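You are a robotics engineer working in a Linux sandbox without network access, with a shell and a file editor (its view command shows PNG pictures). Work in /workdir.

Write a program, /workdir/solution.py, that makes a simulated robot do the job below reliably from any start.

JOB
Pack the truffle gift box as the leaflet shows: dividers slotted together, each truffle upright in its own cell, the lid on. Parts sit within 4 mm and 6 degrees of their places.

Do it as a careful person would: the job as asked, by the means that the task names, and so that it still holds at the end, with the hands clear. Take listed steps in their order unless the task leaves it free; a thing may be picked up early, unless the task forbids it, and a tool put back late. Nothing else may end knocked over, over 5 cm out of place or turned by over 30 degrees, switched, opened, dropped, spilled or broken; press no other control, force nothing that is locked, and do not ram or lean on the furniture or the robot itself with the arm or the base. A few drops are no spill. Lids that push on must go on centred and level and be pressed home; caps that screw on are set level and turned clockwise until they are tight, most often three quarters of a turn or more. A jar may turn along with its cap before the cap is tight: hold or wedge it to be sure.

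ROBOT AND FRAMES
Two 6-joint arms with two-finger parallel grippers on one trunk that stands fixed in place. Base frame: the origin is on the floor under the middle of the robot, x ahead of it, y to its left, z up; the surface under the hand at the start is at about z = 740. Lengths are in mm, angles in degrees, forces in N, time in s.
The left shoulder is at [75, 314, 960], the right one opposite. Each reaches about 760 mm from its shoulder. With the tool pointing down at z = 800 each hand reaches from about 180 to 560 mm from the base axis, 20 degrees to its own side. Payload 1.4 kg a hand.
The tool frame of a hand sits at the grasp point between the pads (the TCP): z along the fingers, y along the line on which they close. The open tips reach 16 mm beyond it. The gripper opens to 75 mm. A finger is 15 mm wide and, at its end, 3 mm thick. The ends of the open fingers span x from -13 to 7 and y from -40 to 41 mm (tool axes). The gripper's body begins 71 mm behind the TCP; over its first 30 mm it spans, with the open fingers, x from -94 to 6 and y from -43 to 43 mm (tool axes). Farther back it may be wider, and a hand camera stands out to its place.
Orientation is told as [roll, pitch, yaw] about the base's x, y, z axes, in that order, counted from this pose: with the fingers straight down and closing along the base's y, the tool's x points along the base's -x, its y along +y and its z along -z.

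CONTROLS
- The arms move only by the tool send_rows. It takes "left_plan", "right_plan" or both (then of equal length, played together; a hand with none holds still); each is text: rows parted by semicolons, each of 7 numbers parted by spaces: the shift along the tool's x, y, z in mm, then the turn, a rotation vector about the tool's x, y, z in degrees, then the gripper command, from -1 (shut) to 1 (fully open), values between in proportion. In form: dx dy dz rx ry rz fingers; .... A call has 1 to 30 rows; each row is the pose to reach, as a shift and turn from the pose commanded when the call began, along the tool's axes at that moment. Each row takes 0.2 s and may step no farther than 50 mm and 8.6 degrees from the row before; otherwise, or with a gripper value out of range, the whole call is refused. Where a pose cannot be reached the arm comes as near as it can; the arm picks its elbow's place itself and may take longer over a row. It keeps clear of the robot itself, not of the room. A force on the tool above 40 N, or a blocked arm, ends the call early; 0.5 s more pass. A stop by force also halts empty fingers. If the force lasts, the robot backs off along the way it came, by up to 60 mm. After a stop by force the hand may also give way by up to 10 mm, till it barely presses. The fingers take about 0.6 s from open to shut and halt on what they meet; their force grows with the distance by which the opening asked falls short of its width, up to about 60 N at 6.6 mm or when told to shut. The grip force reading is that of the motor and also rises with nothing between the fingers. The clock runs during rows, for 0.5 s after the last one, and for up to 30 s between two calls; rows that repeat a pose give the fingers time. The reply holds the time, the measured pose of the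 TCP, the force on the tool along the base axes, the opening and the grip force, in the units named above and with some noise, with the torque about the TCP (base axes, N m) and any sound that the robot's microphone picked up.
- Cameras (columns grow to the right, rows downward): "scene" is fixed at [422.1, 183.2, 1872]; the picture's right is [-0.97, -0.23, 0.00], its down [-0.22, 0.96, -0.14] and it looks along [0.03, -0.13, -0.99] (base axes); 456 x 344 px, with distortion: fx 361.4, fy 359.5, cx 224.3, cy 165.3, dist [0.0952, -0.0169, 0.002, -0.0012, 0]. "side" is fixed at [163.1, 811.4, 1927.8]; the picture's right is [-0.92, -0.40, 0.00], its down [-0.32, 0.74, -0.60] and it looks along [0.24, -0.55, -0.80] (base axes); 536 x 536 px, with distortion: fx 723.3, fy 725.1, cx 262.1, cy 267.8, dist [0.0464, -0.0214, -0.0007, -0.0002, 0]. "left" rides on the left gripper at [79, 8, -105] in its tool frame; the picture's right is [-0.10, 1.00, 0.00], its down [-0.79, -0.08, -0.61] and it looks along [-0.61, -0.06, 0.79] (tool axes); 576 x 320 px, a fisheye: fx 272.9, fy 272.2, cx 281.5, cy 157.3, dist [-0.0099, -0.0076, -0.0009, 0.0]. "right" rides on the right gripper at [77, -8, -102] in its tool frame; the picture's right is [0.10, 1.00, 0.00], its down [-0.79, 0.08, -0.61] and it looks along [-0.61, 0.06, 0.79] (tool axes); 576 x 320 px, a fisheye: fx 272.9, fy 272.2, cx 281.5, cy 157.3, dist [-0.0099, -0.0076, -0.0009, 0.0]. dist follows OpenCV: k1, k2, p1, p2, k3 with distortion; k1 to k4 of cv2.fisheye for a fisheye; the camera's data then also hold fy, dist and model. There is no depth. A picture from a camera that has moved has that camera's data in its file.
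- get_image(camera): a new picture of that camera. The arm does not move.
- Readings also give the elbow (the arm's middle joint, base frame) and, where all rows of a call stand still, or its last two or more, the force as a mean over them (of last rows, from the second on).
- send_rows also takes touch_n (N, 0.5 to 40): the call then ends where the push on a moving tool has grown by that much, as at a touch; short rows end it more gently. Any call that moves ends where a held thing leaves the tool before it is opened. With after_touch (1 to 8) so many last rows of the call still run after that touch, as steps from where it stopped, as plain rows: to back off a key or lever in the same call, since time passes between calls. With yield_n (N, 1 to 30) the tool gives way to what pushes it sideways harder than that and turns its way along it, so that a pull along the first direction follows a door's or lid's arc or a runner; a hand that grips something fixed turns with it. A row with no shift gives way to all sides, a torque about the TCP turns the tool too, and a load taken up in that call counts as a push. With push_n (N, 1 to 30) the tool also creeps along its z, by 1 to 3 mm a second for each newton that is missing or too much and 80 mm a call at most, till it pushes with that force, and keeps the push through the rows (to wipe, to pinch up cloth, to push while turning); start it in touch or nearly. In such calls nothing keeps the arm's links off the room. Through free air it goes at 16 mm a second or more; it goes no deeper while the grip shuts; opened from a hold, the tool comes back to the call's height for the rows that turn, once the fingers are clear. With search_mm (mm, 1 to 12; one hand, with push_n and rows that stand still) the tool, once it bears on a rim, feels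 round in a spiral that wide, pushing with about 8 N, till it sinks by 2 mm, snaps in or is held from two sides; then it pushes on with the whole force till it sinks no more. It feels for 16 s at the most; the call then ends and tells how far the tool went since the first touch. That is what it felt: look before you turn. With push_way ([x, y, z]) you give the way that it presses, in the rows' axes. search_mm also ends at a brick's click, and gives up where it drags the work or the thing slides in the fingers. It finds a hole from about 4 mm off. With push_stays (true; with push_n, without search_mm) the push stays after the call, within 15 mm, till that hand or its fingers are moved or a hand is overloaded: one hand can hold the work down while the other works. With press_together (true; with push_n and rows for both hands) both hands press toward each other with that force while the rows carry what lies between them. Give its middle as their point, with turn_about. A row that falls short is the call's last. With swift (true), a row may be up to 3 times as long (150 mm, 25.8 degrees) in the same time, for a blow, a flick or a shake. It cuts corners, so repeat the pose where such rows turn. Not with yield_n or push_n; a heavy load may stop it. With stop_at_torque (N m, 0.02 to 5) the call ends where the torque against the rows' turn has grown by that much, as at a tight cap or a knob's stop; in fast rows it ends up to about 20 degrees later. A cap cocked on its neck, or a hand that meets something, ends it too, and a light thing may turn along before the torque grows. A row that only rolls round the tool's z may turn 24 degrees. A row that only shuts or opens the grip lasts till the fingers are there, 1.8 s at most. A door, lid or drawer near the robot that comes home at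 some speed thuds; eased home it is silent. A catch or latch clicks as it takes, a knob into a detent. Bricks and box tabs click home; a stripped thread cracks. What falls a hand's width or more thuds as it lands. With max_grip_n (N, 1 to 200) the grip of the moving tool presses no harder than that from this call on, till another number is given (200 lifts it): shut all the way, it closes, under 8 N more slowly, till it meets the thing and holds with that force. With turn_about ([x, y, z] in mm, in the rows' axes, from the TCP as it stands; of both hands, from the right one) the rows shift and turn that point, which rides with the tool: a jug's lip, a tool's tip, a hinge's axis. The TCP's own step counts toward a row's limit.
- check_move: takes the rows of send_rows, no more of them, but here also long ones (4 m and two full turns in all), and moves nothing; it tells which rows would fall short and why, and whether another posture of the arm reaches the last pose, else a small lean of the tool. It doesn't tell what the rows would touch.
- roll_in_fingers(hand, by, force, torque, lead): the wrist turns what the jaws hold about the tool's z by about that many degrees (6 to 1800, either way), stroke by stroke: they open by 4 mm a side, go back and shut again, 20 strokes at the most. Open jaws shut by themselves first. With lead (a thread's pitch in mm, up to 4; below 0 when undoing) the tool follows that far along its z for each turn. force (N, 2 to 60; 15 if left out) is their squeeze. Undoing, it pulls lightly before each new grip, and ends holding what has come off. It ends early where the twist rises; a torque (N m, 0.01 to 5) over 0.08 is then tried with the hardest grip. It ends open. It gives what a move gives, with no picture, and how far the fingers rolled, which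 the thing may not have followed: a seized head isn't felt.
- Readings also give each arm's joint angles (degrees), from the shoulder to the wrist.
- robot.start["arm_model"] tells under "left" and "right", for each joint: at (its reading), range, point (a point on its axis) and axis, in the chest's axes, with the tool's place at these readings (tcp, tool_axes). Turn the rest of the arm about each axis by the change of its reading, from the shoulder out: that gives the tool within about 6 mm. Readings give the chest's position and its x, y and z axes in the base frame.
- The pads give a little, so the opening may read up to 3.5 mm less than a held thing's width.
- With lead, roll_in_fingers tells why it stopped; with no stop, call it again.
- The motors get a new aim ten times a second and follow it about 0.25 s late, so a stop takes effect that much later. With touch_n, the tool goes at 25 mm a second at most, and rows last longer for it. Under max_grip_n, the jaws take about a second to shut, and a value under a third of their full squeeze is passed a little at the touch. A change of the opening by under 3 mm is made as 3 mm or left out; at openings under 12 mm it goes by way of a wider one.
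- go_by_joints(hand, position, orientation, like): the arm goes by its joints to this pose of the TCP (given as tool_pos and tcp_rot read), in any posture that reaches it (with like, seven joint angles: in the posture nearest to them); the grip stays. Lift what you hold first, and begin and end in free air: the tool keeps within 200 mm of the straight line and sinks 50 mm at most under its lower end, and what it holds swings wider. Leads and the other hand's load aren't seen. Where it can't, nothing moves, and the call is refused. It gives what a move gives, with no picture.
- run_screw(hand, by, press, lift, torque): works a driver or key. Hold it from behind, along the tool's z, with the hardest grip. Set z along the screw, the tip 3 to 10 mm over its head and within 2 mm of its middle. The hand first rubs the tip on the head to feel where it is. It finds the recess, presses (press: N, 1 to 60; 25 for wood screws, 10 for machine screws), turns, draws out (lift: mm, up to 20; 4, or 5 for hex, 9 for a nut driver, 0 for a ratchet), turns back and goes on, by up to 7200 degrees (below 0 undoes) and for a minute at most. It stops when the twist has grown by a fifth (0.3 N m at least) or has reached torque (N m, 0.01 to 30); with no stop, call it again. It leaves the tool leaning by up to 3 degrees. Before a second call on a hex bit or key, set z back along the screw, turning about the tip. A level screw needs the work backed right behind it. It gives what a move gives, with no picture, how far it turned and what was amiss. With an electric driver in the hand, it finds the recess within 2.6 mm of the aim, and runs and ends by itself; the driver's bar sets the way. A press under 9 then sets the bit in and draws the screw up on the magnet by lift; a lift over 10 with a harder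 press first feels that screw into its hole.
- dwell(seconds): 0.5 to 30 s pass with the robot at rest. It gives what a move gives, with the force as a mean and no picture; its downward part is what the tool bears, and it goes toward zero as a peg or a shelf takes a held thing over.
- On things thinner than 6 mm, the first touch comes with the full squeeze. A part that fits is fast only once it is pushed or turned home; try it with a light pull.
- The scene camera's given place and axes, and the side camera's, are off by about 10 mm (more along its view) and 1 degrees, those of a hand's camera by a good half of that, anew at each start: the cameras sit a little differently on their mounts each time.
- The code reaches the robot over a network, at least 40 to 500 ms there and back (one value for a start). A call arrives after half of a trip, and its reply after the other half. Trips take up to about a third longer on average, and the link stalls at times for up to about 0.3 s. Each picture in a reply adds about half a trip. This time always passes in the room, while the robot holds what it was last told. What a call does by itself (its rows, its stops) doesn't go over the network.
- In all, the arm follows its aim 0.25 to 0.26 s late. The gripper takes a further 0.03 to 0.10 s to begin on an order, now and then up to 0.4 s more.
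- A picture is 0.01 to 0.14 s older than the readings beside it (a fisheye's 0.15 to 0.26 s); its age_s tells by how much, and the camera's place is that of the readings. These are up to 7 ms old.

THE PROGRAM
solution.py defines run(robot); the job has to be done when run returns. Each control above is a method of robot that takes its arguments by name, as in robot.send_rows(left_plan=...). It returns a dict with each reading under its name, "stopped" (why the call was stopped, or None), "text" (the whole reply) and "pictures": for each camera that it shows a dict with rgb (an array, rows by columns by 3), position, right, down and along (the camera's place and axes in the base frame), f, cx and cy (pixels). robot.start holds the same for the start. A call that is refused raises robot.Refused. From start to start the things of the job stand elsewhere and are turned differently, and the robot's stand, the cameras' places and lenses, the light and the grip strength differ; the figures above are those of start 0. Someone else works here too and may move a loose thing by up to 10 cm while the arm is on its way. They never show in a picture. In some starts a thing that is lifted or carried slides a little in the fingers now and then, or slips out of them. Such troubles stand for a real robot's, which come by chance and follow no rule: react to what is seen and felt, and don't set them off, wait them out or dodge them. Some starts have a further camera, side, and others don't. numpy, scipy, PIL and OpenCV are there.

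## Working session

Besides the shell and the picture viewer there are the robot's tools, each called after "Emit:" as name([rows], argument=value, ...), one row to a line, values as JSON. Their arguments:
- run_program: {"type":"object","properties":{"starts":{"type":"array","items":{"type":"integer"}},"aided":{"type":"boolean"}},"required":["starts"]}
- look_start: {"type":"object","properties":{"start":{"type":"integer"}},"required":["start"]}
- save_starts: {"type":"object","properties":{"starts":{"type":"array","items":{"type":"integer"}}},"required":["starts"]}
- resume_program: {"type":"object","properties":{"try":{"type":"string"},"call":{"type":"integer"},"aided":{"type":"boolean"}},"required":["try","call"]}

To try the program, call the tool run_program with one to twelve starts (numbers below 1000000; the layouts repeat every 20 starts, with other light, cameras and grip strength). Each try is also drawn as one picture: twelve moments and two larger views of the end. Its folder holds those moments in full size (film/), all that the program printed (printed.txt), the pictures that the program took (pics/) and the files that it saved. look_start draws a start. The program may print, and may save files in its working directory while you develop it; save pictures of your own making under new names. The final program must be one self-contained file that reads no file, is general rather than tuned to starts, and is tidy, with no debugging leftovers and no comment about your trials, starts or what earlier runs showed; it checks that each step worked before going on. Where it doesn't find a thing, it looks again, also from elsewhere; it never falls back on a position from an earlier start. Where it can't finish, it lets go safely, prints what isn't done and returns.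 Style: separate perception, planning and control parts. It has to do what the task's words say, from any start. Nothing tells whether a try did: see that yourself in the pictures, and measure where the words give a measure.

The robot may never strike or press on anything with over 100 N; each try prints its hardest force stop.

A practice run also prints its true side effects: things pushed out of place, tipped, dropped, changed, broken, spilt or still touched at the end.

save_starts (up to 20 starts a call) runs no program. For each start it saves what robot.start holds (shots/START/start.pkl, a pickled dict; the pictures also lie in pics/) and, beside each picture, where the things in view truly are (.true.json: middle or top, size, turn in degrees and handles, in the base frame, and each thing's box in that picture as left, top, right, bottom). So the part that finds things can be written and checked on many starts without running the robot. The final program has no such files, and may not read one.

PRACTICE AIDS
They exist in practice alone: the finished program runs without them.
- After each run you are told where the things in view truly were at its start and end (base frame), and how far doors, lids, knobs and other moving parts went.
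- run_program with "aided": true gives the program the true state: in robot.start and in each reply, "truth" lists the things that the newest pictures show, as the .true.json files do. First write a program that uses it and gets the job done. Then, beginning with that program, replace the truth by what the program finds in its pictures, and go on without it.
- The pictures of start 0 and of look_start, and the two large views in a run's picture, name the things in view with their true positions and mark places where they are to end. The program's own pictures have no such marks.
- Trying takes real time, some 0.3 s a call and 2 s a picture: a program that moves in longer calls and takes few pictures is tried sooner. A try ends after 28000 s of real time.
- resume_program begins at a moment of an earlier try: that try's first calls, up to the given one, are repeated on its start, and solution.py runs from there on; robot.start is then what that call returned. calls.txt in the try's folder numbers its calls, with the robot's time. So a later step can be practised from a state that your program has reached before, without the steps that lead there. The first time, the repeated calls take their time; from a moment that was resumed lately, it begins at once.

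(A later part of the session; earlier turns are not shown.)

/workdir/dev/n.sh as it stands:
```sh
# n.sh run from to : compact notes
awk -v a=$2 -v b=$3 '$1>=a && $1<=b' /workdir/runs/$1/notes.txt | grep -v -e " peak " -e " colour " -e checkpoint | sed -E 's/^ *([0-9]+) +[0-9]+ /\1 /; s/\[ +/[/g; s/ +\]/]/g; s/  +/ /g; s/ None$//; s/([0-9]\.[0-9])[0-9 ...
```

```bash
cd /workdir; cat src/70_skills.py
```

```text
def wake(arm):
    """Parks the arm and finds how its camera sits."""
    with suppress(Trouble):
        arm.swing_to(parking_pose(arm.side))
    for yaw in (0, -25, 25):
        arm.move(parking_pose(arm.side) @ turn(z=yaw * arm.side))
        shots = []
        for opening in (20, 45, Arm.OPEN):
            arm.fingers(opening)
            shots.append((arm.eye.picture(), arm.opening))
        if arm.eye.fit_mount(shots):
            break


def find(arm, site):
    """Looks for the box or the lid where it is thought to be and where it last was, from one side after the other."""
    arm.attend(site)
    guesses = [site.pose] + [T for T in [site.last_seen] if T is not None and apart(T, site.pose) > 40]
    for ahead, aside, height, yaw in ((-80, 0, 110, 0), (-110, 50, 160, -20), (-110, -50, 160, 20)):
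        for site.pose in (T for T in guesses if T[1, 3] * arm.side > -170):
            arm.move(viewpoint(arm, site, ahead, aside, height, yaw, 20), opening=Arm.OPEN)
            if arm.eye.look(site, (UNKNOWN, FAR), least=0.55):
                return
    raise Trouble("can't find the " + site.name)


def fetch_box(arm, box):
    """Draws the box to the work place by an end wall."""
    end = inverse(box.pose) @ facing(box.pose, 90 * arm.side)
    depth, opening = (9, 14) if box.things else (12, 30)
    grip = end @ wall_grip(arm, box.pose @ end, depth)
    for height in (45, 18):
        arm.move(shift(z=height) @ box.pose @ grip, opening=opening)
        arm.see(box)
    arm.move(box.pose @ grip, step=15, touching=True)
    arm.fingers(2.5, rest=4)
    box.pose = flat_pose(*WORK_PLACE, TABLE_Z, 90 * arm.side) @ inverse(end)
    arm.move(shift(z=1) @ box.pose @ grip, step=15, touching=True)
    arm.fingers(min(opening, 20))
    arm.move(shift(z=50) @ arm.pose)


def calibrate(arm, box):
    """Learns the arm's errors by looking at the box from three sides."""
    sightings = []
    arm.attend(box)
    for ahead, aside, height, yaw in ((-60, 0, 110, 0), (-20, 55, 90, -35), (-20, -55, 90, 35)):
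        arm.move(viewpoint(arm, box, ahead, aside, height, yaw), opening=Arm.OPEN)
        arm.see(box, *((NEAR, UNKNOWN) if sightings else (UNKNOWN, FAR)))
        sightings.append((arm.read_pose, inverse(arm.pose) @ box.pose))
        if not arm.eye.learn(box, sightings):
            arm.set_errors(np.zeros(3), np.zeros(3))
            raise Trouble("the looks at the box don't agree")


def survey(arm, tray, box, lid):
    """Finds the dividers and the truffles on the tray and next to it."""
    tray.things, views = [], []
    arm.attend(tray)
    stances = ROUND_TRAY + SURVEY_SHIFTS[tray.surveys % len(SURVEY_SHIFTS)]
    tray.surveys += 1
    for stance in stances:
        arm.move(viewpoint(arm, tray, *stance), opening=Arm.OPEN)
        view = arm.eye.look(tray, [(*spread, 1.5, 0.4) for spread in ((4, 1) if views else (18, 2.5), (35, 6))])
        views += [view] if view else []
    if not views:
        raise Trouble("can't find the " + tray.name)
    survey_tray(tray, views, box, lid)
    arm.eye.grey = views[0].grey
    note("survey", tell(tray))


def aim_at(arm, site, thing, grip, heights, opening):
    """Comes down over a thing, looking at each height; grip is the tool's pose in the thing's frame."""
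    arm.attend(site)
    for height in heights:
        for _ in range(3):
            arm.move(shift(z=height) @ site.pose @ thing.place @ grip, opening=opening)
            if site.fit(thing, [arm.see(site, NEAR)], (4, 3, 1)) < 0.45:
                raise Trouble("lost sight of the " + thing.kind)
            if apart(arm.pose, site.pose @ thing.place @ grip) < 3 + height / 8:
                break


def pull_tray(arm, tray, wanted):
    """Draws the tray near by a divider, till the hand can take all of them upright."""
    def reach_with(card, way, spare):
        return arm.reaches(shift(-way, 0, 60) @ tray.pose @ card.place @ card_pinch(card.shape), spare)

    cards = sorted((thing for thing in tray.things if isinstance(thing.shape, Divider)), key=tray.distance)
    for card in cards:
        card.place = facing_on(tray, card.place, -90 * arm.side)
    if reach_with(wanted, 0, 8):
        return
    way = next((way for way in range(0, 200, 10) if reach_with(cards[-1], way, 22)), None)
    if way is None:
        raise Trouble("can't reach the " + wanted.kind)
    start = tray.pose @ cards[0].place
    hook = inverse(start) @ least_lean(arm, lambda roll: card_grip(start, depth=11, roll=roll * arm.side))
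    aim_at(arm, tray, cards[0], hook, (70, 25), 18)
    start = tray.pose @ cards[0].place
    tray.home = tray.pose if tray.home is None else tray.home
    arm.move(start @ hook, step=15)
    # The wrist bends under the pull and would lift the card, so the path sinks.
    end = card_grip(shift(-way - 35, -8 * arm.side) @ start, depth=20)
    arm.move(shift(-30, 0, -8) @ start @ hook, end, step=10, touching=True)
    slack = shift(6) @ card_grip(flat_pose(*arm.pose[:2, 3], start[2, 3], heading(start)), depth=18)
    arm.move(slack, step=10, touching=True)
    tray.pose = shift(*(arm.pose[:2, 3] - start[:2, 3]) + (3, 0)) @ tray.pose
    arm.rise(45)
    arm.see(tray, (8, 3, 2, 0.5))
    note("pulled", tray.pose[:3, 3], heading(tray.pose), truth("long"))


def return_tray(arm, tray):
    """Pushes the tray back to where it stood, with a fingertip on each side of its near edge's middle."""
    arm.attend(tray)
    for _ in range(4):
        arm.move(viewpoint(arm, tray, -125, 0, 130), opening=Arm.OPEN)
        arm.see(tray, (10, 4, 1.5, 0.4))
        note("pushed", tray.pose[:3, 3], heading(tray.pose), tray.home[:3, 3], heading(tray.home))
        if apart(tray.pose, tray.home) < 30:
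            return
        edge = (-TRAY_SIZE[0], 0, 2)
        start, end = facing(tray.pose, 0) @ tips_at(edge), facing(tray.home, 0) @ tips_at(edge, pitch=10)
        arm.move(shift(-14, 0, 70) @ start, shift(-14, 0, 20) @ start)
        arm.move(shift(-14) @ start, shift(15) @ start, shift(25) @ end, step=10, touching=True)
        tray.pose = shift(*(arm.pose[:2, 3] - start[:2, 3])) @ tray.pose
        arm.move(shift(-20) @ arm.pose, shift(-20, 0, 70) @ arm.pose)
    raise Trouble("the %s doesn't slide back" % tray.name)


def see_box(arm, box, **options):
    """The two arms' errors differ, so this allows more than the box is fetched to."""
    view = arm.see(box, **options)
    if not at_work_place(box, 70, 22):
        raise Trouble("the box has moved")
    return view


def offset(arm, box, place, **options):
    """Looks how far the load is from a place in the box, along that place's axes."""
    miss = untwist(inverse(place) @ arm.eye.hand_in(see_box(arm, box, **options)) @ arm.load.held)
    note("offset", miss, truth("box"), truth(arm.load.kind, box.pose @ place))
    return miss


def check_grip(arm):
    """A thick load has gone if the fingers have shut."""
    if arm.opening < 16:
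        kind, arm.load = arm.load.kind, None
        raise Trouble("the %s isn't in the fingers" % kind)


def check_load(arm, view):
    """Finds whether the load is still in the fingers, and how it lies there now."""
    load = arm.load
    if isinstance(load.shape, Divider):
        held = arm.eye.card_in_hand(view, load.shape, load.held)
        if held is None:
            arm.load = None
            raise Trouble("the %s isn't in the fingers" % load.kind)
    else:
        check_grip(arm)
        held = arm.eye.in_hand(view, TRUFFLE, load.held, (2, 0.3, 2, 0.01, 0.01, 0.01)) if load.shape is TRUFFLE else None
    load.held = load.held if held is None else held


def put_back(arm):
    """Sets the load down where it was taken from."""
    site = arm.load.source
    arm.attend(site)
    down = arm.carrying_to(site.pose @ arm.load.place)
    arm.move(at_height(arm.pose, TABLE_Z + 110), at_height(down, TABLE_Z + 110), touching=True)
    arm.move(down, step=10, touching=True)
    arm.let_go(arm.opening + 8)
    arm.rise(60, step=15)


def take_card(arm, site, card):
    grip = card_pinch(card.shape)
    aim_at(arm, site, card, grip, (45, 14), 14)
    arm.settle(site.pose @ card.place @ grip, within=1.2)
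    error = untwist(inverse(site.pose @ card.place) @ arm.pose @ inverse(grip))
    card.held = inverse(twist(error * IN_PLANE) @ grip)
    arm.grip(site, card, 30)
    arm.rise(12, step=4, rest=0, touching=True)
    arm.rise(60)


def carry_over(arm, box, place):
    """Brings the load to a place over the box, also if the box has been shifted; returns the view from there."""
    arm.attend(box)
    for _ in range(3):
        arm.move(arm.carrying_to(box.pose @ place))
        view = see_box(arm, box)
        if apart(arm.pose, arm.carrying_to(box.pose @ place)) < 8:
            return view
    raise Trouble("the looks at the box don't agree")


def level_card(arm, box, rest):
    """Stands the card on something flat, so that it turns level in a light grip."""
    card = arm.load
    check_load(arm, carry_over(arm, box, at_height(rest, CLEAR)))
    arm.move(arm.carrying_to(box.pose @ at_height(rest, WINDOW + 12)), arm.carrying_to(box.pose @ shift(z=-10) @ rest),
             step=10, touching=True, max_grip_n=5)
    believed = arm.eye.hand_in(see_box(arm, box, keep=False)) @ card.held
    slip = untwist(inverse(believed) @ flat_pose(*believed[:2, 3], rest[2, 3], heading(believed)))
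    note("level", slip, truth(card.kind, box.pose @ rest))
    if abs(slip[2]) > 8:
        raise Trouble("the %s doesn't get down into the box" % card.kind)
    card.held = card.held @ twist(slip * IN_PLANE)
    arm.fingers(0, rest=2, max_grip_n=60)
    arm.move(arm.carrying_to(box.pose @ at_height(rest, WINDOW + 2)), step=10)
    see_box(arm, box)


def skew(card, miss):
    """How far the card's worse end is off its line."""
    return abs(miss[1]) + card.shape.half * abs(np.radians(miss[5]))


def line_up_card(arm, box, hover):
    """Turns the card straight between the walls, which centre it lengthwise, and brings it over its slots.

    Each correction ends on the way down, so that the joints' friction acts as it will in the slots.
    Returns False if the card has come to rest on something.
    """
    card, goal = arm.load, arm.carrying_to(box.pose @ hover)
    arm.move(shift(z=2) @ goal, step=7, rest=0, touching=True)
    for _ in range(5):
        arm.move(shift(z=6) @ goal, goal, step=7, touching=True)
        miss = offset(arm, box, hover)
        if miss[2] > 2 and arm.force[2] > 6:
            return False
        card.held = card.held @ shift(np.clip(miss[0], -1, 1) - miss[0])
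        if skew(card, miss) < 1.0 and miss[2] < 2:
            break
        goal = arm.steered_to(arm.carrying_to(box.pose @ hover))
    return True


def slot_card(arm, box, place):
    """Lowers the card and tells whether it is home. It is pushed only lightly, since it wedges in the box if it tilts."""
    arm.sink(HOVER - BOX_WALL + 9)
    miss = offset(arm, box, place, keep=False)
    if 2 < miss[2] < 8:
        arm.rise(-miss[2] - 2, step=3, touching=True)
        miss = offset(arm, box, place, keep=False)
    return miss[2] < 3 and skew(arm.load, miss) < 3.5


def set_card(arm, box, place):
    card = arm.load
    for aside in (0, 0, -1, 1, -2, 2):
        level_card(arm, box, card_rest(card.shape, place))
        hover = at_height(place, HOVER) @ shift(y=aside)
        if line_up_card(arm, box, hover) and slot_card(arm, box, place):
            break
        arm.move(*(arm.carrying_to(box.pose @ at_height(hover, z)) for z in (WINDOW, CLEAR)), step=8, touching=True)
    else:
        raise Trouble("the %s doesn't go home" % card.kind)
    arm.let_go(16)
    box.things.append(Thing(card.kind, SEATED[card.kind], place))
    arm.rise(50)


def take_truffle(arm, tray, truffle, cell):
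    grip = truffle_grip(cell)
    truffle.place = inverse(tray.pose) @ facing_arm(arm, tray.pose @ truffle.place)
    aim_at(arm, tray, truffle, grip, (30,), AROUND)
    for _ in range(3):
        arm.move(tray.pose @ truffle.place @ grip, step=10)
        view = arm.see(tray, NEAR)
        if tray.fit(truffle, [view]) < 0.45:
            raise Trouble("lost sight of the " + truffle.kind)
        miss = difference(inverse(truffle.place) @ arm.eye.hand_in(view), grip)
        note("reach", miss)
        if np.all(np.abs(miss[:3]) < (2.0, 2.5, 1.3)):
            break
    else:
        if np.any(np.abs(miss[:3]) > 4):
            raise Trouble("can't get at the " + truffle.kind)
    truffle.held = centred(inverse(arm.eye.hand_in(view)) @ truffle.place, Truffle.CENTRE)
    arm.grip(tray, truffle, 4)
    arm.rise(60, step=15, rest=0, touching=True)
    check_grip(arm)


def steer(arm, box, tool, within, tries):
    """Works the tool to a pose in the box's frame, by sight."""
    for _ in range(tries):
        miss = difference(arm.eye.hand_in(see_box(arm, box)), tool)
        note("steer", miss)
        if np.hypot(*miss[:2]) < within and -2.5 < miss[2] < 1.3:
            break
        if arm.force[2] > 6:
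            raise Trouble("the %s hand doesn't get into the cell" % arm.hand)
        arm.move(arm.steered_to(box.pose @ tool), step=5, touching=True)


def enter_cell(arm, box, tool):
    """Lowers the tool to a pose in the box's frame, with a stop above the dividers."""
    arm.settle(box.pose @ shift(z=12) @ tool, within=1.5, tries=2)
    steer(arm, box, shift(z=12) @ tool, 2.0, 2)
    arm.move(arm.steered_to(box.pose @ tool), step=6, touching=True)
    steer(arm, box, tool, 1.1, 3)


def set_truffle(arm, box, place):
    """Stands the truffle in its cell. The fingers narrow on their way out, so that they can't take the dividers along."""
    truffle = arm.load
    check_load(arm, carry_over(arm, box, shift(z=48) @ place))
    enter_cell(arm, box, place @ shift(*RELEASE) @ inverse(truffle.held))
    check_grip(arm)
    arm.let_go(IN_CELL)
    truffle.place = place
    box.things.append(truffle)
    arm.rise(13, step=5, touching=True)
    arm.fingers(IN_CELL - 5, rest=2)
    arm.rise(32, step=16)
    view = see_box(arm, box)
    if box.fit(truffle, [view], (3, 3, 1)) < 0.55 or not flavour(box, [view], truffle):
        check_cell(box, look_into(arm, box), place)
    if truffle not in box.things:
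        raise Trouble("the %s isn't in its cell" % truffle.kind)
    note("placed", untwist(inverse(place) @ truffle.place)[:2], 1.2, truth("box"), truth(truffle.kind, box.pose @ place))


def centre_truffle(arm, box, truffle, cell):
    tool, opening = centring_pinch(arm, box, truffle, cell)
    arm.attend(box)
    arm.move(at_height(arm.goal, max(arm.goal[2, 3], TABLE_Z + 80)), box.pose @ shift(z=40) @ tool, opening=IN_CELL)
    see_box(arm, box)
    enter_cell(arm, box, tool)
    with suppress(Trouble):   # the fingers may ride over its top, which is told as a loss
        arm.fingers(opening, rest=5, max_grip_n=3)
    arm.fingers(opening + 7)
    arm.rise(40, step=10)
    box.fit(truffle, [see_box(arm, box)], (3, 3, 1))
    note("centred", truffle.place[:2, 3] - cell[:2, 3], truth(truffle.kind, box.pose @ cell))


def look_into(arm, box, viewpoints=INTO_CELLS):
    views = []
    arm.attend(box)
    for stance in viewpoints:
        arm.move(viewpoint(arm, box, *stance), opening=Arm.OPEN)
        views.append(see_box(arm, box))
    return views


def take_stray(arm, site, truffle, grip):
    """Takes a truffle from wherever it lies. The hand goes by the truffle alone, since the site may be out of view."""
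    spot = Site(truffle.kind, truffle.shape)
    spot.pose = site.pose @ truffle.place
    covers = [(shape, inverse(spot.pose) @ T) for shape, T in obstacles([site], spot.pose)]
    arm.attend(site)
    arm.attend(spot)
    arm.move(at_height(arm.goal, max(arm.goal[2, 3], TABLE_Z + 110)), shift(z=75) @ spot.pose @ grip, opening=AROUND - 4)
    for height, spread in ((45, 8), (22, 4), (0, 3)):
        arm.settle(shift(z=height) @ spot.pose @ grip, within=1.5, tries=2)
        arm.see(spot, (spread, 0.001, 1.5, 0.001), covers=covers)
    arm.settle(spot.pose @ grip, within=1.2, tries=2)
    note("stray", spot.pose[:3, 3], truth("truffle", spot.pose))
    arm.grip(site, truffle, 4)
    arm.rise(60, step=15, rest=0, touching=True)


def take_out(arm, box, truffle, cell):
    """Takes a truffle from a cell, where there is room for the fingers only once it is in the middle."""
    if apart(truffle.place, cell) > 2:
        centre_truffle(arm, box, truffle, cell)
    tool = cell @ truffle_grip(cell)
    arm.attend(box)
    arm.move(at_height(arm.goal, max(arm.goal[2, 3], TABLE_Z + 80)), box.pose @ shift(z=45) @ tool, opening=IN_CELL)
    see_box(arm, box)
    enter_cell(arm, box, shift(z=RELEASE[2]) @ tool)
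    arm.sink(6)
    note("out", difference(arm.eye.hand_in(see_box(arm, box, keep=False)), tool), arm.force, truth("truffle", box.pose @ cell))
    arm.grip(box, truffle, 4)
    arm.rise(15, step=4, rest=0, touching=True)
    arm.rise(45, step=15, rest=0, touching=True)


def rescue(arm, site, truffle, tray, sites):
    """Stands a stray truffle on a free spot of the tray, as nearly upright as one grip allows."""
    parts = obstacles(sites, site.pose @ truffle.place)
    cell = next((place for _, place in TRUFFLES if site.shape is BOX and in_cell(truffle, place)), None)
    if cell is None:
        grip, last_grip = righting_grips(arm, site.pose @ truffle.place, truffle.shape.axis, parts)
    else:
        cell = facing_on(site, cell, -45 * arm.side)
        last_grip = truffle_grip(cell)
    spot = free_spot(arm, tray, last_grip, parts)
    if cell is None:
        take_stray(arm, site, truffle, grip)
    else:
        take_out(arm, site, truffle, cell)
    truffle.kind, truffle.source, truffle.place, truffle.held = "stray truffle", tray, shift(z=1) @ spot, inverse(last_grip)
    check_grip(arm)
    put_back(arm)
    note("rescued", truth("truffle", tray.pose @ spot))


def take_lid(arm, site):
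    site.pose = facing(site.pose, 90)
    grip = inverse(site.pose) @ least_lean(arm, lambda pitch: knob_grip(site.pose, pitch))
    arm.move(shift(z=35) @ site.pose @ grip, opening=48)
    arm.see(site)
    arm.move(shift(z=20) @ site.pose @ grip)
    arm.settle(site.pose @ grip, within=1.5)
    hand = arm.eye.hand_in(arm.see(site, NEAR, keep=False))
    note("knob", difference(hand, grip))
    lid = Thing("lid", LID, np.eye(4))
    lid.held = centred(inverse(hand), (0, 0, KNOB_FOOT))
    arm.grip(site, lid, 45)
    arm.move(shift(z=22) @ arm.goal, shift(-130, 0, 100) @ arm.goal, step=15)
    check_grip(arm)


def watch_box(arm, box):
    arm.park()
    arm.attend(box)
    arm.move(watching_pose(arm, box), opening=Arm.OPEN)


def see_lid(watcher, box, guess, spread=(2, 2, 2, 1, 1, 1)):
    """The lid's pose in the box's frame."""
    view = watcher.see(box, (2, 0.7, 0.3, 0.1), covers=[(LID, guess)], least=0.3)
    hand = watcher.eye.hand_in(view)
    seen = watcher.eye.in_hand(view, LID, inverse(hand) @ guess, spread)
    if seen is None:
        raise Trouble("lost sight of the lid")
    note("lid", untwist(hand @ seen), truth("box"), truth("lid"))
    return hand @ seen


def is_seated(lid, seat):
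    miss = untwist(inverse(seat) @ lid)
    return np.hypot(*miss[:2]) < 3.5 and miss[2] < 2.8 and np.hypot(*miss[3:5]) < 1.3 and abs(miss[5]) < 2.5


def is_closed(watcher, box):
    with suppress(Trouble):
        return is_seated(see_lid(watcher, box, lid_seat(box)), lid_seat(box))
    return False


def set_lid(arm, watcher, box):
    """Puts the lid on and presses it home, guided by the other hand's camera."""
    def moved(lid, goal, spread=(2, 2, 2, 1, 1, 1), touching=False):
        before = arm.pose
        if touching:
            arm.move(goal, step=3, touching=True)
        else:
            arm.settle(goal, within=0.5)
        check_grip(arm)
        return see_lid(watcher, box, inverse(box.pose) @ arm.pose @ inverse(before) @ box.pose @ lid, spread)

    seat = lid_seat(box)
    arm.attend(box)
    arm.move(*(arm.carrying_to(box.pose @ shift(z=z) @ seat) for z in (75, 25)), step=25)
    check_grip(arm)
    lid = see_lid(watcher, box, shift(z=25) @ seat, (6, 6, 6, 3, 3, 3))
    for aside in ((0, 0), (0, 0), (0, 1), (0, -1), (1, 0), (-1, 0)):
        above = seat @ shift(*aside, LID_SKIRT + 4)
        for _ in range(4):
            lid = moved(lid, box.pose @ above @ inverse(box.pose @ lid) @ arm.pose)
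            miss = untwist(inverse(above) @ lid)
            if np.abs(miss[:2]).max() + 1.5 * abs(miss[5]) < 0.8:
                break
        lid = moved(lid, shift(z=-LID_SKIRT - 8 - miss[2]) @ arm.goal, (2, 2, 3, 2, 2, 1), touching=True)
        if is_seated(lid, seat):
            break
        lid = moved(lid, shift(z=LID_SKIRT + 10) @ arm.goal, (2, 2, 3, 2, 2, 1), touching=True)
    else:
        raise Trouble("the lid doesn't go on")
    arm.rise(-10, step=3, touching=True)
    arm.rise(11, touching=True)
    arm.let_go(48)
    arm.rise(70, step=15)
    if not is_closed(watcher, box):
        raise Trouble("the lid didn't stay on")
```

```bash
cd /workdir; grep -n -e " step " -e rouble runs/039_start1004/notes.txt | cut -c1-120
```

```text
2:   0    0 step wake the right arm
9:   8   10 step wake the left arm
16:  16   20 step find the box, the lid and the trays
18:  17   37 step calibrate the left arm
42:  36   78 step calibrate the right arm
55:  44   95 step place a long divider
563: 123  318 step place a long divider
617: 165  413 step place a short divider
675: 207  517 step place a short divider
```

```bash
cd /workdir; sh dev/n.sh 039_start1004 165 420 210 | grep -v -e " fit " -e flavour -e stance | head -230
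```

```text
165 move left [395.2 34.3 816.9] [-0.0 -0.4 -0.3 0.1 0.2 0.0] [-1.3 0.8 -2.6] 16.40
165 step place a short divider
166 move left [280.1 311.0 870.3] [0.1 1.0 0.4 0.1 -0.1 -0.2] [1.6 0.1 -0.2] 16.40
167 move right [489.7 -241.6 870.8] [0.7 -0.3 0.9 0.0 -0.3 -0.1] [-5.3 -0.3 -0.3] 74.70
168 locate right right tray 0.9 [0.8 22.9 0.2 1.1 -0.0 -0.3]
169 move right [456.5 -275.6 870.2] [0.5 -1.0 0.2 -0.4 0.1 -0.4] [-4.1 0.4 -0.1] 74.70
170 locate right right tray 0.9 [0.2 -0.9 -0.2 1.3 0.3 0.4]
171 move right [494.3 -323.8 869.9] [-0. -0.7 -0.0 -0.4 -0.0 -0.3] [-4.8 0.8 0.] 74.70
172 locate right right tray 0.9 [-0.3 0.2 -0.1 0.2 0.1 -0.4]
172 bar 0.8 [-64.8 0.4 8.] 90.0 115.00
172 bar 0.7 [-99.8 0.4 8.] 90.0 115.00
172 bar 0.7 [-134.8 0.4 8.] 90.0 112.50
172 survey [('sho', 516, -267, 748), ('sho', 482, -267, 748), ('sho', 446, -267, 748)]
173 move right [444.1 -270.1 820.5] [-2.2 -0.6 -1.2 -0.2 0.5 -0.0] [-0.9 0. -0.4] 13.80
174 locate right right tray 0.9 [-0. 5.6 0.5 0.9 -0.2 -0.2]
175 move right [446.4 -265.3 793.4] [0.4 -0.8 2.7 0.2 -0.3 0.1] [0.5 -0.2 0.5] 13.80
176 locate right right tray 0.9 [-0.8 3.2 0.0 1.5 0.0 0.1]
177 move right [444.9 -261.0 777.7] [-0.4 1.0 1.0 0.2 -0.1 0.5] [0.3 -0.6 1.5] 13.80
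178 move right [445.0 -261.3 776.1] [-0.3 0.7 -0.5 0.1 0.0 0.0] [0.6 -0.2 0.3] 13.80
179 move right [445.8 -261.7 776.4] [0.6 -0.0 0.0 0.0 -0.1 -0.1] [2.4 0. 1.3] 1.70
180 move right [445.2 -261.3 785.6] [0.0 0.3 -2.7 0.0 -0.0 -0.0] [0.6 0.1 -2.8] 1.70
181 move right [445.8 -261.0 846.2] [0.6 0.6 -2.1 0.0 -0.0 -0.0] [2. -0.2 -2.2] 1.70
182 move right [417.5 14.7 845.0] [2.2 1.8 1.9 0.4 0.2 0.2] [-4.9 -3.9 0.] 1.70
183 locate right box 0.8 [-15.1 -1.2 0.7 -0.4 0.0 -0.2]
184 move right [414.9 28.1 843.5] [1.4 0.1 0.4 0.1 -0.0 -0.0] [-5.1 -4.5 0.2] 1.70
185 locate right box 0.9 [-1.6 -1.1 0.2 -0.0 -0.0 -0.0]
185 card 1.0 11.4 78.11
186 move right [411.2 28.3 790.2] [-1.1 -1.1 5.0 -0.4 0.1 -0.0] [1. 1.1 9.6] 2.20
187 locate right box 0.8 [-0.6 -1.0 -0.0 1.2 0.0 0.0]
187 level [-0.0 -0.0 3.5 0.1 -0.3 -0.] []
188 move right [411.7 27.9 790.1] [-0.6 -1.5 4.9 -0.3 0.1 -0.0] [0.4 0.7 10.1] 1.40
189 move right [411.2 28.1 796.5] [-1.2 -1.4 -3.0 -0.2 -0.0 -0.0] [2.3 1.8 -1.3] 1.40
190 locate right box 0.8 [-0.7 -0.1 -0.0 -1.0 0.0 -0.0]
191 move right [413.8 30.7 795.8] [2.0 -0.6 -0.2 -0.1 -0.3 -0.0] [-2.9 -2.8 0.1] 1.40
192 move right [413.4 30.8 795.5] [1.6 -0.5 1.4 -0.1 -0.2 -0.0] [1.6 1.6 0.5] 1.40
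193 locate right box 0.8 [0.4 -3.3 -0.9 1.0 -0.1 0.0]
193 offset [5.2 0.3 2.1 -0.2 -0.2 0.9] [] []
194 move right [412.8 30.8 794.5] [1.9 -0.1 1.5 -0.4 -0.5 0.2] [-1.3 -1.3 1.3] 1.40
195 locate right box 0.8 [-0.0 -0.7 -0.0 -0.1 -0.0 -0.]
195 offset [0.9 0.0 0.3 -0.2 -0.1 0.2] [] []
196 move right [412.9 30.5 792.6] [2.0 -0.4 2.7 -0.4 -0.4 0.1] [0.6 -0.2 1.4] 1.40
197 move right [412.6 30.3 789.6] [1.7 -0.6 2.7 -0.4 -0.4 0.1] [0.4 -0.2 0.5] 1.40
198 move right [412.6 30.0 786.7] [1.7 -0.9 2.8 -0.4 -0.4 0.1] [0.9 -0.9 1.8] 1.40
199 move right [412.5 29.9 783.4] [1.6 -1.0 2.4 -0.5 -0.3 0.1] [-2.1 -2.9 0.4] 1.40
200 move right [412.5 30.1 780.1] [1.6 -0.8 2.1 -0.5 -0.3 0.1] [0.2 -0.5 1.2] 1.40
201 move right [412.7 29.7 777.8] [1.8 -1.2 2.8 -0.5 -0.3 0.1] [0.4 -0.5 2.] 1.40
202 move right [412.5 30.1 773.8] [1.6 -0.8 1.8 -0.5 -0.3 0.1] [-0.7 -0.7 0.6] 1.40
203 move right [412.6 29.9 771.8] [1.7 -1.0 2.8 -0.5 -0.2 0.1] [-0.4 -0.5 1.1] 1.40
204 move right [412.3 29.9 769.0] [1.4 -1.0 3.0 -0.6 -0.2 0.0] [2. 2. 4.6] 1.40
205 locate right box 0.7 [-0.0 -0.4 0.0 0.6 0.1 -0.1]
205 offset [1.2 -0.9 0.2 -0.3 -0.1 0.1] [] []
206 move right [411.5 29.1 767.6] [0.6 -1.8 1.6 -0.5 -0.2 -0.1] [0.6 0.4 1.2] 16.40
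207 move right [410.4 29.3 814.4] [-0.4 -1.6 -1.5 -0.6 -0.1 -0.1] [-0.1 -0.4 -2.3] 16.40
207 step place a short divider
208 move right [479.9 -262.5 821.5] [-0.6 -0.8 -0.2 -0.0 0.3 -0.5] [4.2 0. -1.6] 13.40
209 locate right right tray 0.9 [-1.3 5.8 -0.2 3.7 0.1 -0.1]
210 move right [481.0 -256.7 794.7] [0.3 0.8 4.0 0.1 -0.2 0.3] [-0.8 0.8 1.8] 13.40
211 locate right right tray 0.9 [-0.8 -1.7 -0.1 -1.3 0.0 0.3]
212 move right [478.7 -256.9 777.2] [-1.1 0.9 0.4 -0.1 0.1 0.0] [0.9 0. 0.5] 13.40
213 move right [479.5 -257.2 776.6] [-0.3 0.6 -0.1 -0.1 0.0 0.0] [-2.6 0.6 0.7] 13.40
214 move right [480.6 -257.6 776.3] [0.9 -0.2 -0.2 0.0 -0.4 0.0] [3.2 -0.9 2.4] 1.80
215 move right [480.1 -258.0 784.9] [0.4 -0.6 -3.6 0.0 -0.4 -0.0] [-0.1 -0.1 -1.5] 1.80
216 move right [480.4 -257.7 845.2] [0.7 -0.3 -3.3 0.0 -0.2 0.0] [1.2 0.2 -1.3] 1.80
217 move right [408.7 29.5 845.3] [0.8 -0.0 1.7 0.3 -0.0 0.2] [-4. -3.1 -1.] 1.80
218 locate right box 0.9 [1.9 0.7 0.1 0.4 -0.1 -0.0]
218 card -2.0 9.4 75.02
219 move right [408.3 26.9 789.0] [-0.4 -0.7 3.4 0.2 -0.0 -0.1] [3.2 3.3 7.9] 2.20
220 locate right box 0.8 [-0.9 -0.2 -0.2 0.7 0.0 0.3]
220 level [0.0 0.0 5.7 -0.4 0.0 -0.] []
221 move right [408.2 27.2 788.9] [-0.5 -0.4 3.3 0.2 -0.0 -0.1] [1.7 2.3 6.8] 1.50
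222 move right [408.0 27.0 794.4] [-0.7 -0.5 -3.4 0.0 0.1 -0.1] [0. -0.3 -1.6] 1.50
223 locate right box 0.8 [-1.1 -0.4 -0.1 -0.7 0.0 0.3]
224 move right [411.4 -11.1 795.4] [2.3 0.7 1.1 -0.0 -0.4 0.1] [0.4 1. -1.1] 1.50
225 move right [410.7 -11.4 795.9] [1.6 0.4 3.6 -0.0 -0.4 0.1] [1.2 -0.1 0.3] 1.50
226 locate right box 0.8 [0.9 -5.6 -2.1 1.5 -0.0 -0.3]
226 offset [9.3 1.5 5.2 -0.2 -0.9 2.3] [] []
227 move right [410.3 -13.2 792.5] [2.0 0.0 3.9 -0.3 -0.6 0.2] [0.1 0.2 0.7] 1.50
228 locate right box 0.8 [0.3 -0.2 -0.2 0.2 -0.0 -0.0]
228 offset [0.9 0.0 0.5 -0.2 -0.2 0.3] [] []
229 move right [410.4 -13.8 789.8] [2.1 -0.5 3.9 -0.3 -0.6 0.1] [0.8 0.2 0.9] 1.50
230 move right [410.7 -13.9 786.4] [2.4 -0.6 3.4 -0.4 -0.5 0.1] [-0.6 -0.2 0.7] 1.50
231 move right [410.3 -13.8 783.3] [2.0 -0.5 3.3 -0.4 -0.4 0.1] [-0.1 0. 0.9] 1.50
232 move right [410.3 -14.3 780.9] [2.0 -1.0 3.9 -0.4 -0.4 0.1] [0.3 -0.8 1.9] 1.50
233 move right [410.0 -14.2 778.3] [1.7 -0.9 4.3 -0.4 -0.4 0.1] [-0.1 -0.4 2.1] 1.50
234 move right [410.1 -13.6 775.1] [1.8 -0.3 4.2 -0.3 -0.5 0.1] [-0.6 -0.7 2.8] 1.50
235 move right [410.2 -13.8 774.0] [1.9 -0.5 6.1 -0.3 -0.6 0.1] [2.1 2.1 6.1] 1.50
236 locate right box 0.7 [-0.2 -0.8 -0.1 0.5 -0.0 0.0]
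236 offset [1.5 -0.5 6.7 -0.3 -0.1 0.3] [] []
237 move right [410.1 -14.2 772.0] [1.8 -0.9 12.7 -0.4 -0.4 0.0] [-2. -0.7 17.6] 1.50
238 locate right box 0.7 [0.3 -1.0 -0.1 2.2 0.0 -0.1]
238 offset [1.5 -0.4 6.3 -0.2 -0.2 0.3] [] []
239 move right [410.2 -14.3 837.9] [0.4 -1.0 0.1 -0.2 -0.1 0.2] [0.3 0.6 -1.] 1.50
240 move right [409.5 33.1 840.6] [1.1 -0.1 2.8 -0.0 -0.2 -0.5] [0.4 -0.9 0.8] 1.50
241 locate right box 0.9 [-0.6 -2.2 0.3 -1.5 -0.0 0.0]
241 card 5.0 9.7 78.66
242 move right [406.0 34.0 786.] [-0.0 0.1 6.2 0.1 -0.4 -0.1] [1.3 0.5 8.5] 2.30
243 locate right box 0.8 [-0.7 -0.7 -0.1 1.3 0.2 0.1]
243 level [0.0 0.0 2.6 -0.1 0.4 -0.] []
244 move right [406.4 34.0 786.0] [0.3 0.1 6.2 0.1 -0.2 -0.1] [-4. -3.2 6.3] 1.60
245 move right [405.3 33.1 793.8] [-0.6 -0.6 -1.5 -0.3 0.0 -0.0] [1.1 0.3 -1.5] 1.60
246 locate right box 0.8 [-1.0 0.0 -0.1 -0.8 0.1 0.2]
247 move right [408.5 -10.6 791.6] [0.9 0.9 -0.1 -0.0 -0.1 0.4] [4.5 3. -0.4] 1.60
248 move right [408.0 -10.6 791.8] [0.4 0.9 2.0 0.0 -0.1 0.5] [2.3 1.4 1.1] 1.60
249 locate right box 0.9 [1.1 -0.4 -0.2 1.7 0.1 -0.1]
249 offset [1.3 2.3 3.6 0.1 -0.3 0.7] [] []
250 move right [408.8 -13.4 790.4] [2.1 0.6 2.6 0.2 -0.4 0.4] [0.3 0.1 1.2] 1.60
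251 locate right box 0.9 [1.4 1.1 -0.2 0.4 -0.0 -0.1]
251 offset [0.9 1.0 1.2 0.1 -0.3 0.2] [] []
252 move right [407.3 -14.0 790.3] [1.5 0.9 3.4 0.0 -0.5 0.3] [1.2 -0.2 0.4] 1.60
253 locate right box 0.8 [-0.4 -1.2 -0.0 -0.0 0.0 0.0]
253 offset [0.9 0.1 0.5 -0.1 -0.0 0.0] [] []
254 move right [407.5 -14.0 787.6] [1.7 0.9 3.7 -0.0 -0.4 0.3] [-0.2 -0.7 1.6] 1.60
255 move right [407.4 -14.6 784.3] [1.6 0.3 3.4 -0.0 -0.3 0.3] [0.9 -0.6 2.2] 1.60
256 move right [407.0 -14.4 781.4] [1.2 0.5 3.5 -0.1 -0.4 0.3] [-0.2 0. 1.1] 1.60
257 move right [406.9 -14.6 777.9] [1.1 0.3 3.0 -0.2 -0.3 0.3] [-1.7 -1.1 1.7] 1.60
258 move right [406.7 -14.5 776.1] [0.9 0.4 4.1 -0.2 -0.2 0.4] [-0.9 0.1 1.1] 1.60
259 move right [407.4 -14.7 773.9] [1.6 0.2 5.0 -0.1 -0.4 0.3] [0.2 0.1 5.7] 1.60
260 locate right box 0.8 [0.1 -0.8 -0.1 0.8 -0.1 0.0]
260 offset [1.4 -0.6 9.5 -0.5 0.0 0.1] [] []
261 move right [407.1 -14.3 834.8] [0.2 -0.4 -0.3 -0.0 -0.1 0.1] [0. 0.6 -2.7] 1.60
262 move right [406.5 32.9 837.1] [0.8 0.0 1.8 0.1 -0.1 -0.1] [-4.7 -4.3 -0.1] 1.60
263 locate right box 0.9 [-1.0 -1.3 0.1 -1.0 -0.1 -0.0]
263 card 3.0 4.9 79.61
264 move right [404.9 33.5 783.7] [0.6 -0.3 6.5 0.2 -0.1 0.0] [-0.5 -1. 9.7] 2.30
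265 locate right box 0.8 [0.3 0.2 -0.3 1.5 0.3 0.0]
265 level [0.0 0.0 2.0 -0.2 0.5 -0.] []
266 move right [405.0 34.2 783.8] [0.7 0.3 6.6 0.0 -0.1 -0.0] [-2.8 -2.7 8.4] 1.70
267 move right [404.1 33.8 791.6] [-0.0 0.0 -1.7 -0.2 0.2 0.0] [2.7 2.7 -1.5] 1.70
268 locate right box 0.8 [-0.3 0.4 -0.2 -0.8 0.1 0.1]
269 move right [406.4 -13.0 789.4] [0.8 0.3 -0.2 0.1 -0.5 0.6] [1.1 -0.5 -2.1] 1.70
270 move right [405.8 -12.7 790.1] [0.2 0.7 2.4 0.0 -0.4 0.5] [1.4 0.2 0.8] 1.70
271 locate right box 0.8 [1.1 -0.4 -0.3 1.4 0.1 -0.0]
271 offset [1.2 1.9 3.8 0.2 -0.4 0.9] [] []
272 move right [406.1 -14.9 788.3] [1.4 0.4 3.1 0.2 -0.6 0.6] [-0.4 -0.2 2.1] 1.70
273 locate right box 0.8 [1.0 0.4 -0.2 0.4 -0.0 -0.1]
273 offset [0.9 0.8 0.8 0.2 -0.3 0.2] [] []
274 move right [405.3 -15.3 788.0] [1.5 0.8 3.3 0.3 -0.6 0.5] [1.3 0.2 1.6] 1.70
275 locate right box 0.8 [-0.4 -1.0 -0.0 0.0 0.0 0.0]
275 offset [0.9 -0.1 0.1 -0.0 -0. -0.0] [] []
276 move right [405.0 -16.0 785.] [1.2 0.1 3.2 0.2 -0.6 0.4] [0.1 0. 1.5] 1.70
277 move right [405.1 -15.9 781.8] [1.3 0.2 3.0 0.1 -0.5 0.3] [-3.1 -2. 1.8] 1.70
278 move right [404.7 -15.4 779.5] [0.9 0.7 3.7 0.2 -0.6 0.5] [0.2 -0.5 1.7] 1.70
279 move right [404.7 -15.6 776.2] [0.9 0.5 3.4 0.2 -0.6 0.4] [-0.3 0.8 2.2] 1.70
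280 move right [404.8 -15.8 774.9] [1.0 0.3 5.1 0.2 -0.6 0.4] [-2. -1.5 5.5] 1.70
281 locate right box 0.8 [-0. -0.3 -0.0 0.6 0.0 -0.1]
281 offset [1.2 -1.5 12.4 -0.0 -0.1 -0.1] [] []
282 move right [404.2 -15.7 832.5] [0.0 -0.5 -0.8 -0.1 0.1 -0.] [-0.9 -0.1 -2.3] 1.70
283 move right [403.7 31.9 835.7] [0.0 -0.6 2.5 0.1 -0.2 -0.3] [-0.6 -1. 1.1] 1.70
284 locate right box 0.9 [-1.9 -1.0 0.4 -1.2 0.1 -0.1]
284 card 2.5 8.5 79.16
285 move right [402.4 33.1 782.4] [-0.2 -1.5 7.1 0.0 -0.0 0.0] [-1.5 -2.1 11.9] 2.30
286 locate right box 0.8 [0.6 -0.2 -0.1 1.6 0.2 -0.0]
286 level [0.0 0. 1.3 -0.0 0.4 -0.] []
287 move right [402.0 33.9 782.3] [-0.6 -0.7 7.0 0.0 -0.2 0.1] [0. 0.1 11.7] 1.70
288 move right [401.9 33.6 790.9] [-0.6 -0.9 -1.1 -0.1 0.2 0.0] [3.6 3.5 -1.4] 1.70
289 locate right box 0.8 [-0.0 0.5 -0.2 -0.9 -0.1 0.2]
290 move right [404.9 -10.0 788.2] [1.1 1.0 -0.1 0.1 -0.4 0.8] [4.4 5. -1.4] 1.70
291 move right [404.7 -10.4 787.9] [0.9 0.6 1.4 0.0 -0.3 0.7] [0.6 1. 0.3] 1.70
292 locate right box 0.9 [1.9 0.1 -0.4 1.3 0.2 -0.0]
292 offset [1.2 2.6 2.6 0.4 -0.3 1.2] [] []
293 move right [404.1 -12.7 787.5] [1.3 1.0 2.4 0.3 -0.6 0.5] [-0.5 -0.1 1.3] 1.70
294 locate right box 0.8 [-0.0 -0.6 -0.1 0.2 0.0 -0.0]
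294 offset [1. 0.8 0.9 0.2 -0.4 -0.0] [] []
295 move right [403.8 -13.0 784.7] [1. 0.7 2.3 0.2 -0.6 0.5] [0.4 -0.5 1.3] 1.70
296 move right [403.5 -13.2 781.8] [0.7 0.5 2.4 0.1 -0.4 0.5] [-1. -0.7 0.2] 1.70
297 move right [403.4 -13.5 779.0] [0.6 0.2 2.6 0.1 -0.5 0.5] [0.7 0.1 2.2] 1.70
298 move right [403.3 -13.7 775.8] [0.5 0.0 2.4 0.1 -0.5 0.5] [-0.2 0.1 1.6] 1.70
299 move right [403.4 -13.6 773.6] [0.6 0.1 3.2 0.1 -0.5 0.5] [-0.4 1.2 1.9] 1.70
300 move right [403.2 -14.1 772.3] [0.4 -0.3 4.9 0.0 -0.5 0.5] [0.2 0.2 9.] 1.70
301 locate right box 0.7 [0.2 -0.4 -0.1 0.6 0.0 0.0]
301 offset [0.8 0.5 10.9 -0. -0.1 -0.0] [] []
302 move right [403.7 -13.6 830.1] [0.6 -0.6 -1.9 0.0 0.1 0.1] [0.4 0. -1.7] 1.70
303 move right [403.0 32.7 833.7] [0.2 -0.0 1.6 0.0 0. -0.2] [1.2 0.9 1.4] 1.70
304 locate right box 0.9 [-1.3 -1.5 0.2 -0.6 -0.1 -0.1]
304 card 9.5 4.2 82.05
305 move right [400.4 34.4 782.2] [-0.7 0.1 8.2 -0.0 -0.1 -0.1] [0.1 -0.2 13.4] 2.30
306 locate right box 0.8 [-0.2 -0.7 -0.1 1.8 0.2 -0.0]
306 level [-0. -0. -0. -0.0 0.2 -0.] []
307 move right [400.5 34.4 782.1] [-0.6 0.1 8.1 -0.0 -0.1 -0.0] [1.4 1.3 12.8] 1.70
308 move right [400.9 34.7 790.4] [-0.2 0.4 -1.7 -0.3 0.2 0.0] [2.3 1.6 -1.3] 1.70
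309 locate right box 0.8 [-0.3 0.0 -0.1 -1.1 -0.1 0.2]
310 move right [402.7 -13.7 788.3] [1.1 0.5 -0.2 0.1 -0.1 0.8] [3.7 3. -1.7] 1.70
311 move right [402.7 -14.4 788.7] [1.1 -0.1 2.1 0.2 -0.2 0.9] [1.4 0.9 1.3] 1.70
312 locate right box 0.8 [1.8 0.5 -0.4 1.6 0.2 -0.1]
312 offset [1.0 2.0 3.6 0.4 -0.3 1.3] [] []
313 move right [402.1 -15.3 787.8] [1.5 0.9 3.3 0.5 -0.7 0.6] [1. -0.3 1.6] 1.70
314 locate right box 0.8 [0.2 -0.5 -0.1 0.0 0.0 -0.]
314 offset [1.0 1.3 1.1 0.3 -0.4 -0.1] [] []
315 move right [400.9 -15.5 785.9] [1.2 1.9 2.6 0.4 -0.8 0.5] [0.9 -0.5 2.] 1.70
316 locate right box 0.8 [-0.5 -0.9 0.0 -0.0 0.0 -0.0]
316 offset [0.9 0.5 -0.7 -0.0 -0.1 -0.0] [] []
317 move right [401.0 -16.0 782.6] [1.3 1.4 2.3 0.2 -0.7 0.5] [0.5 0.8 2.2] 1.70
318 move right [400.8 -16.0 779.5] [1.1 1.4 2.2 0.3 -0.7 0.5] [0.3 0. 1.5] 1.70
319 move right [401.4 -16.3 776.7] [1.7 1.1 2.4 0.3 -0.7 0.4] [0.1 0.1 1.9] 1.70
320 move right [401.4 -15.7 774.9] [1.7 1.7 3.6 0.3 -0.8 0.5] [0.3 0.4 4.4] 1.70
321 move right [401.4 -15.9 773.8] [1.7 1.5 5.5 0.3 -0.9 0.4] [1.1 1. 9.4] 1.70
322 locate right box 0.8 [0.2 -0.4 -0.0 1.0 0.0 -0.0]
322 offset [1.9 -1.4 12.6 -0.0 -0.3 -0.0] [] []
323 move right [400.7 -16.7 829.7] [0.4 -0.8 -2.3 0.1 -0.0 -0.0] [0.7 1.6 -2.] 1.70
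324 move right [401.3 32.9 833.8] [0.9 -0.1 1.8 0.1 -0.3 -0.0] [-1.9 -2.1 0.] 1.70
325 locate right box 0.9 [-0.6 -0.8 0.4 -0.6 -0.4 -0.1]
325 card 2.2 8.4 79.28
326 move right [398.2 33.3 781.7] [-1.3 -0.4 7.6 0.2 0.0 0.3] [1. 0.5 14.5] 2.20
327 locate right box 0.8 [-0.0 -0.9 -0.1 2.2 0.3 -0.0]
327 level [0. 0. 0.0 -0.3 0.5 -0.] []
328 move right [397.9 34.1 781.7] [-1.6 0.3 7.7 0.2 -0.1 0.3] [0.2 -1. 14.1] 1.70
329 move right [397.8 33.5 790.2] [-1.6 -0.1 -2. -0.1 0.3 0.3] [1.6 1.1 -1.1] 1.70
330 locate right box 0.8 [-0.6 -0.0 -0.2 -0.6 0.0 0.2]
331 move right [400.6 -10.3 788.3] [1.0 0.1 -0.2 0.4 -0.3 0.8] [4.4 4. -1.4] 1.70
332 move right [399.9 -9.6 788.3] [0.2 0.8 1.7 0.3 -0.1 0.5] [-3. -2.3 0.6] 1.70
333 locate right box 0.9 [1.9 -0.1 -0.4 1.3 0.1 -0.0]
333 offset [0.8 2.8 3.5 0.4 -0.2 1.0] [] []
334 move right [400.1 -11.5 787.5] [1.5 1.7 3.2 0.6 -0.3 0.5] [1. 0.3 1.7] 1.70
335 locate right box 0.9 [0.6 0.5 -0.1 0.3 0.0 -0.0]
335 offset [0.8 1.7 1.2 0.3 -0.2 0.1] [] []
336 move right [399.7 -13.6 785.5] [1.9 1.2 2.0 0.5 -0.2 0.4] [-1.2 0.3 1.] 1.70
337 locate right box 0.9 [0.1 -0.4 -0.1 -0.1 -0.0 0.0]
337 offset [0.8 -0.3 -1.2 -0.0 0.1 0.0] [] []
338 move right [399.0 -13.6 782.9] [1.2 1.2 2.5 0.5 -0.2 0.4] [-0.1 -0.4 1.1] 1.70
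339 move right [398.8 -14.6 778.7] [1.0 0.2 1.3 0.3 -0.1 0.4] [-0.2 0.2 1.8] 1.70
340 move right [398.3 -14.8 776.4] [0.5 0.0 2.0 0.3 -0.1 0.4] [-0.1 -0.1 1.8] 1.70
341 move right [398.5 -14.7 774.4] [0.7 0.1 3.0 0.3 -0.1 0.4] [-0.3 -0.3 1.6] 1.70
342 move right [398.1 -14.6 772.3] [0.3 0.2 3.9 0.2 -0.1 0.4] [-4.4 -4.2 7.] 1.70
343 locate right box 0.8 [-1.1 -1.3 -0. 0.3 0.2 -0.0]
343 offset [0.8 -0.3 10.6 -0.1 0.2 0.0] [] []
344 move right [399.3 -13.5 830.8] [0.6 -0.2 -1.2 -0.0 0.1 0.1] [-0.3 -0.4 -2.] 1.70
344 TROUBLE place a short divider the short divider doesn't go home
345 move right [281.9 -310.5 867.9] [1.9 -0.5 -2.0 -0.1 -0.4 -0.0] [3.6 -1.2 0.2] 1.70
346 card 15.0 4.2 71.84
348 move left [331.9 77.9 851.1] [-0.4 0.3 1.2 -0.0 -0.1 0.3] [-1.5 0.8 0.3] 75.00
```

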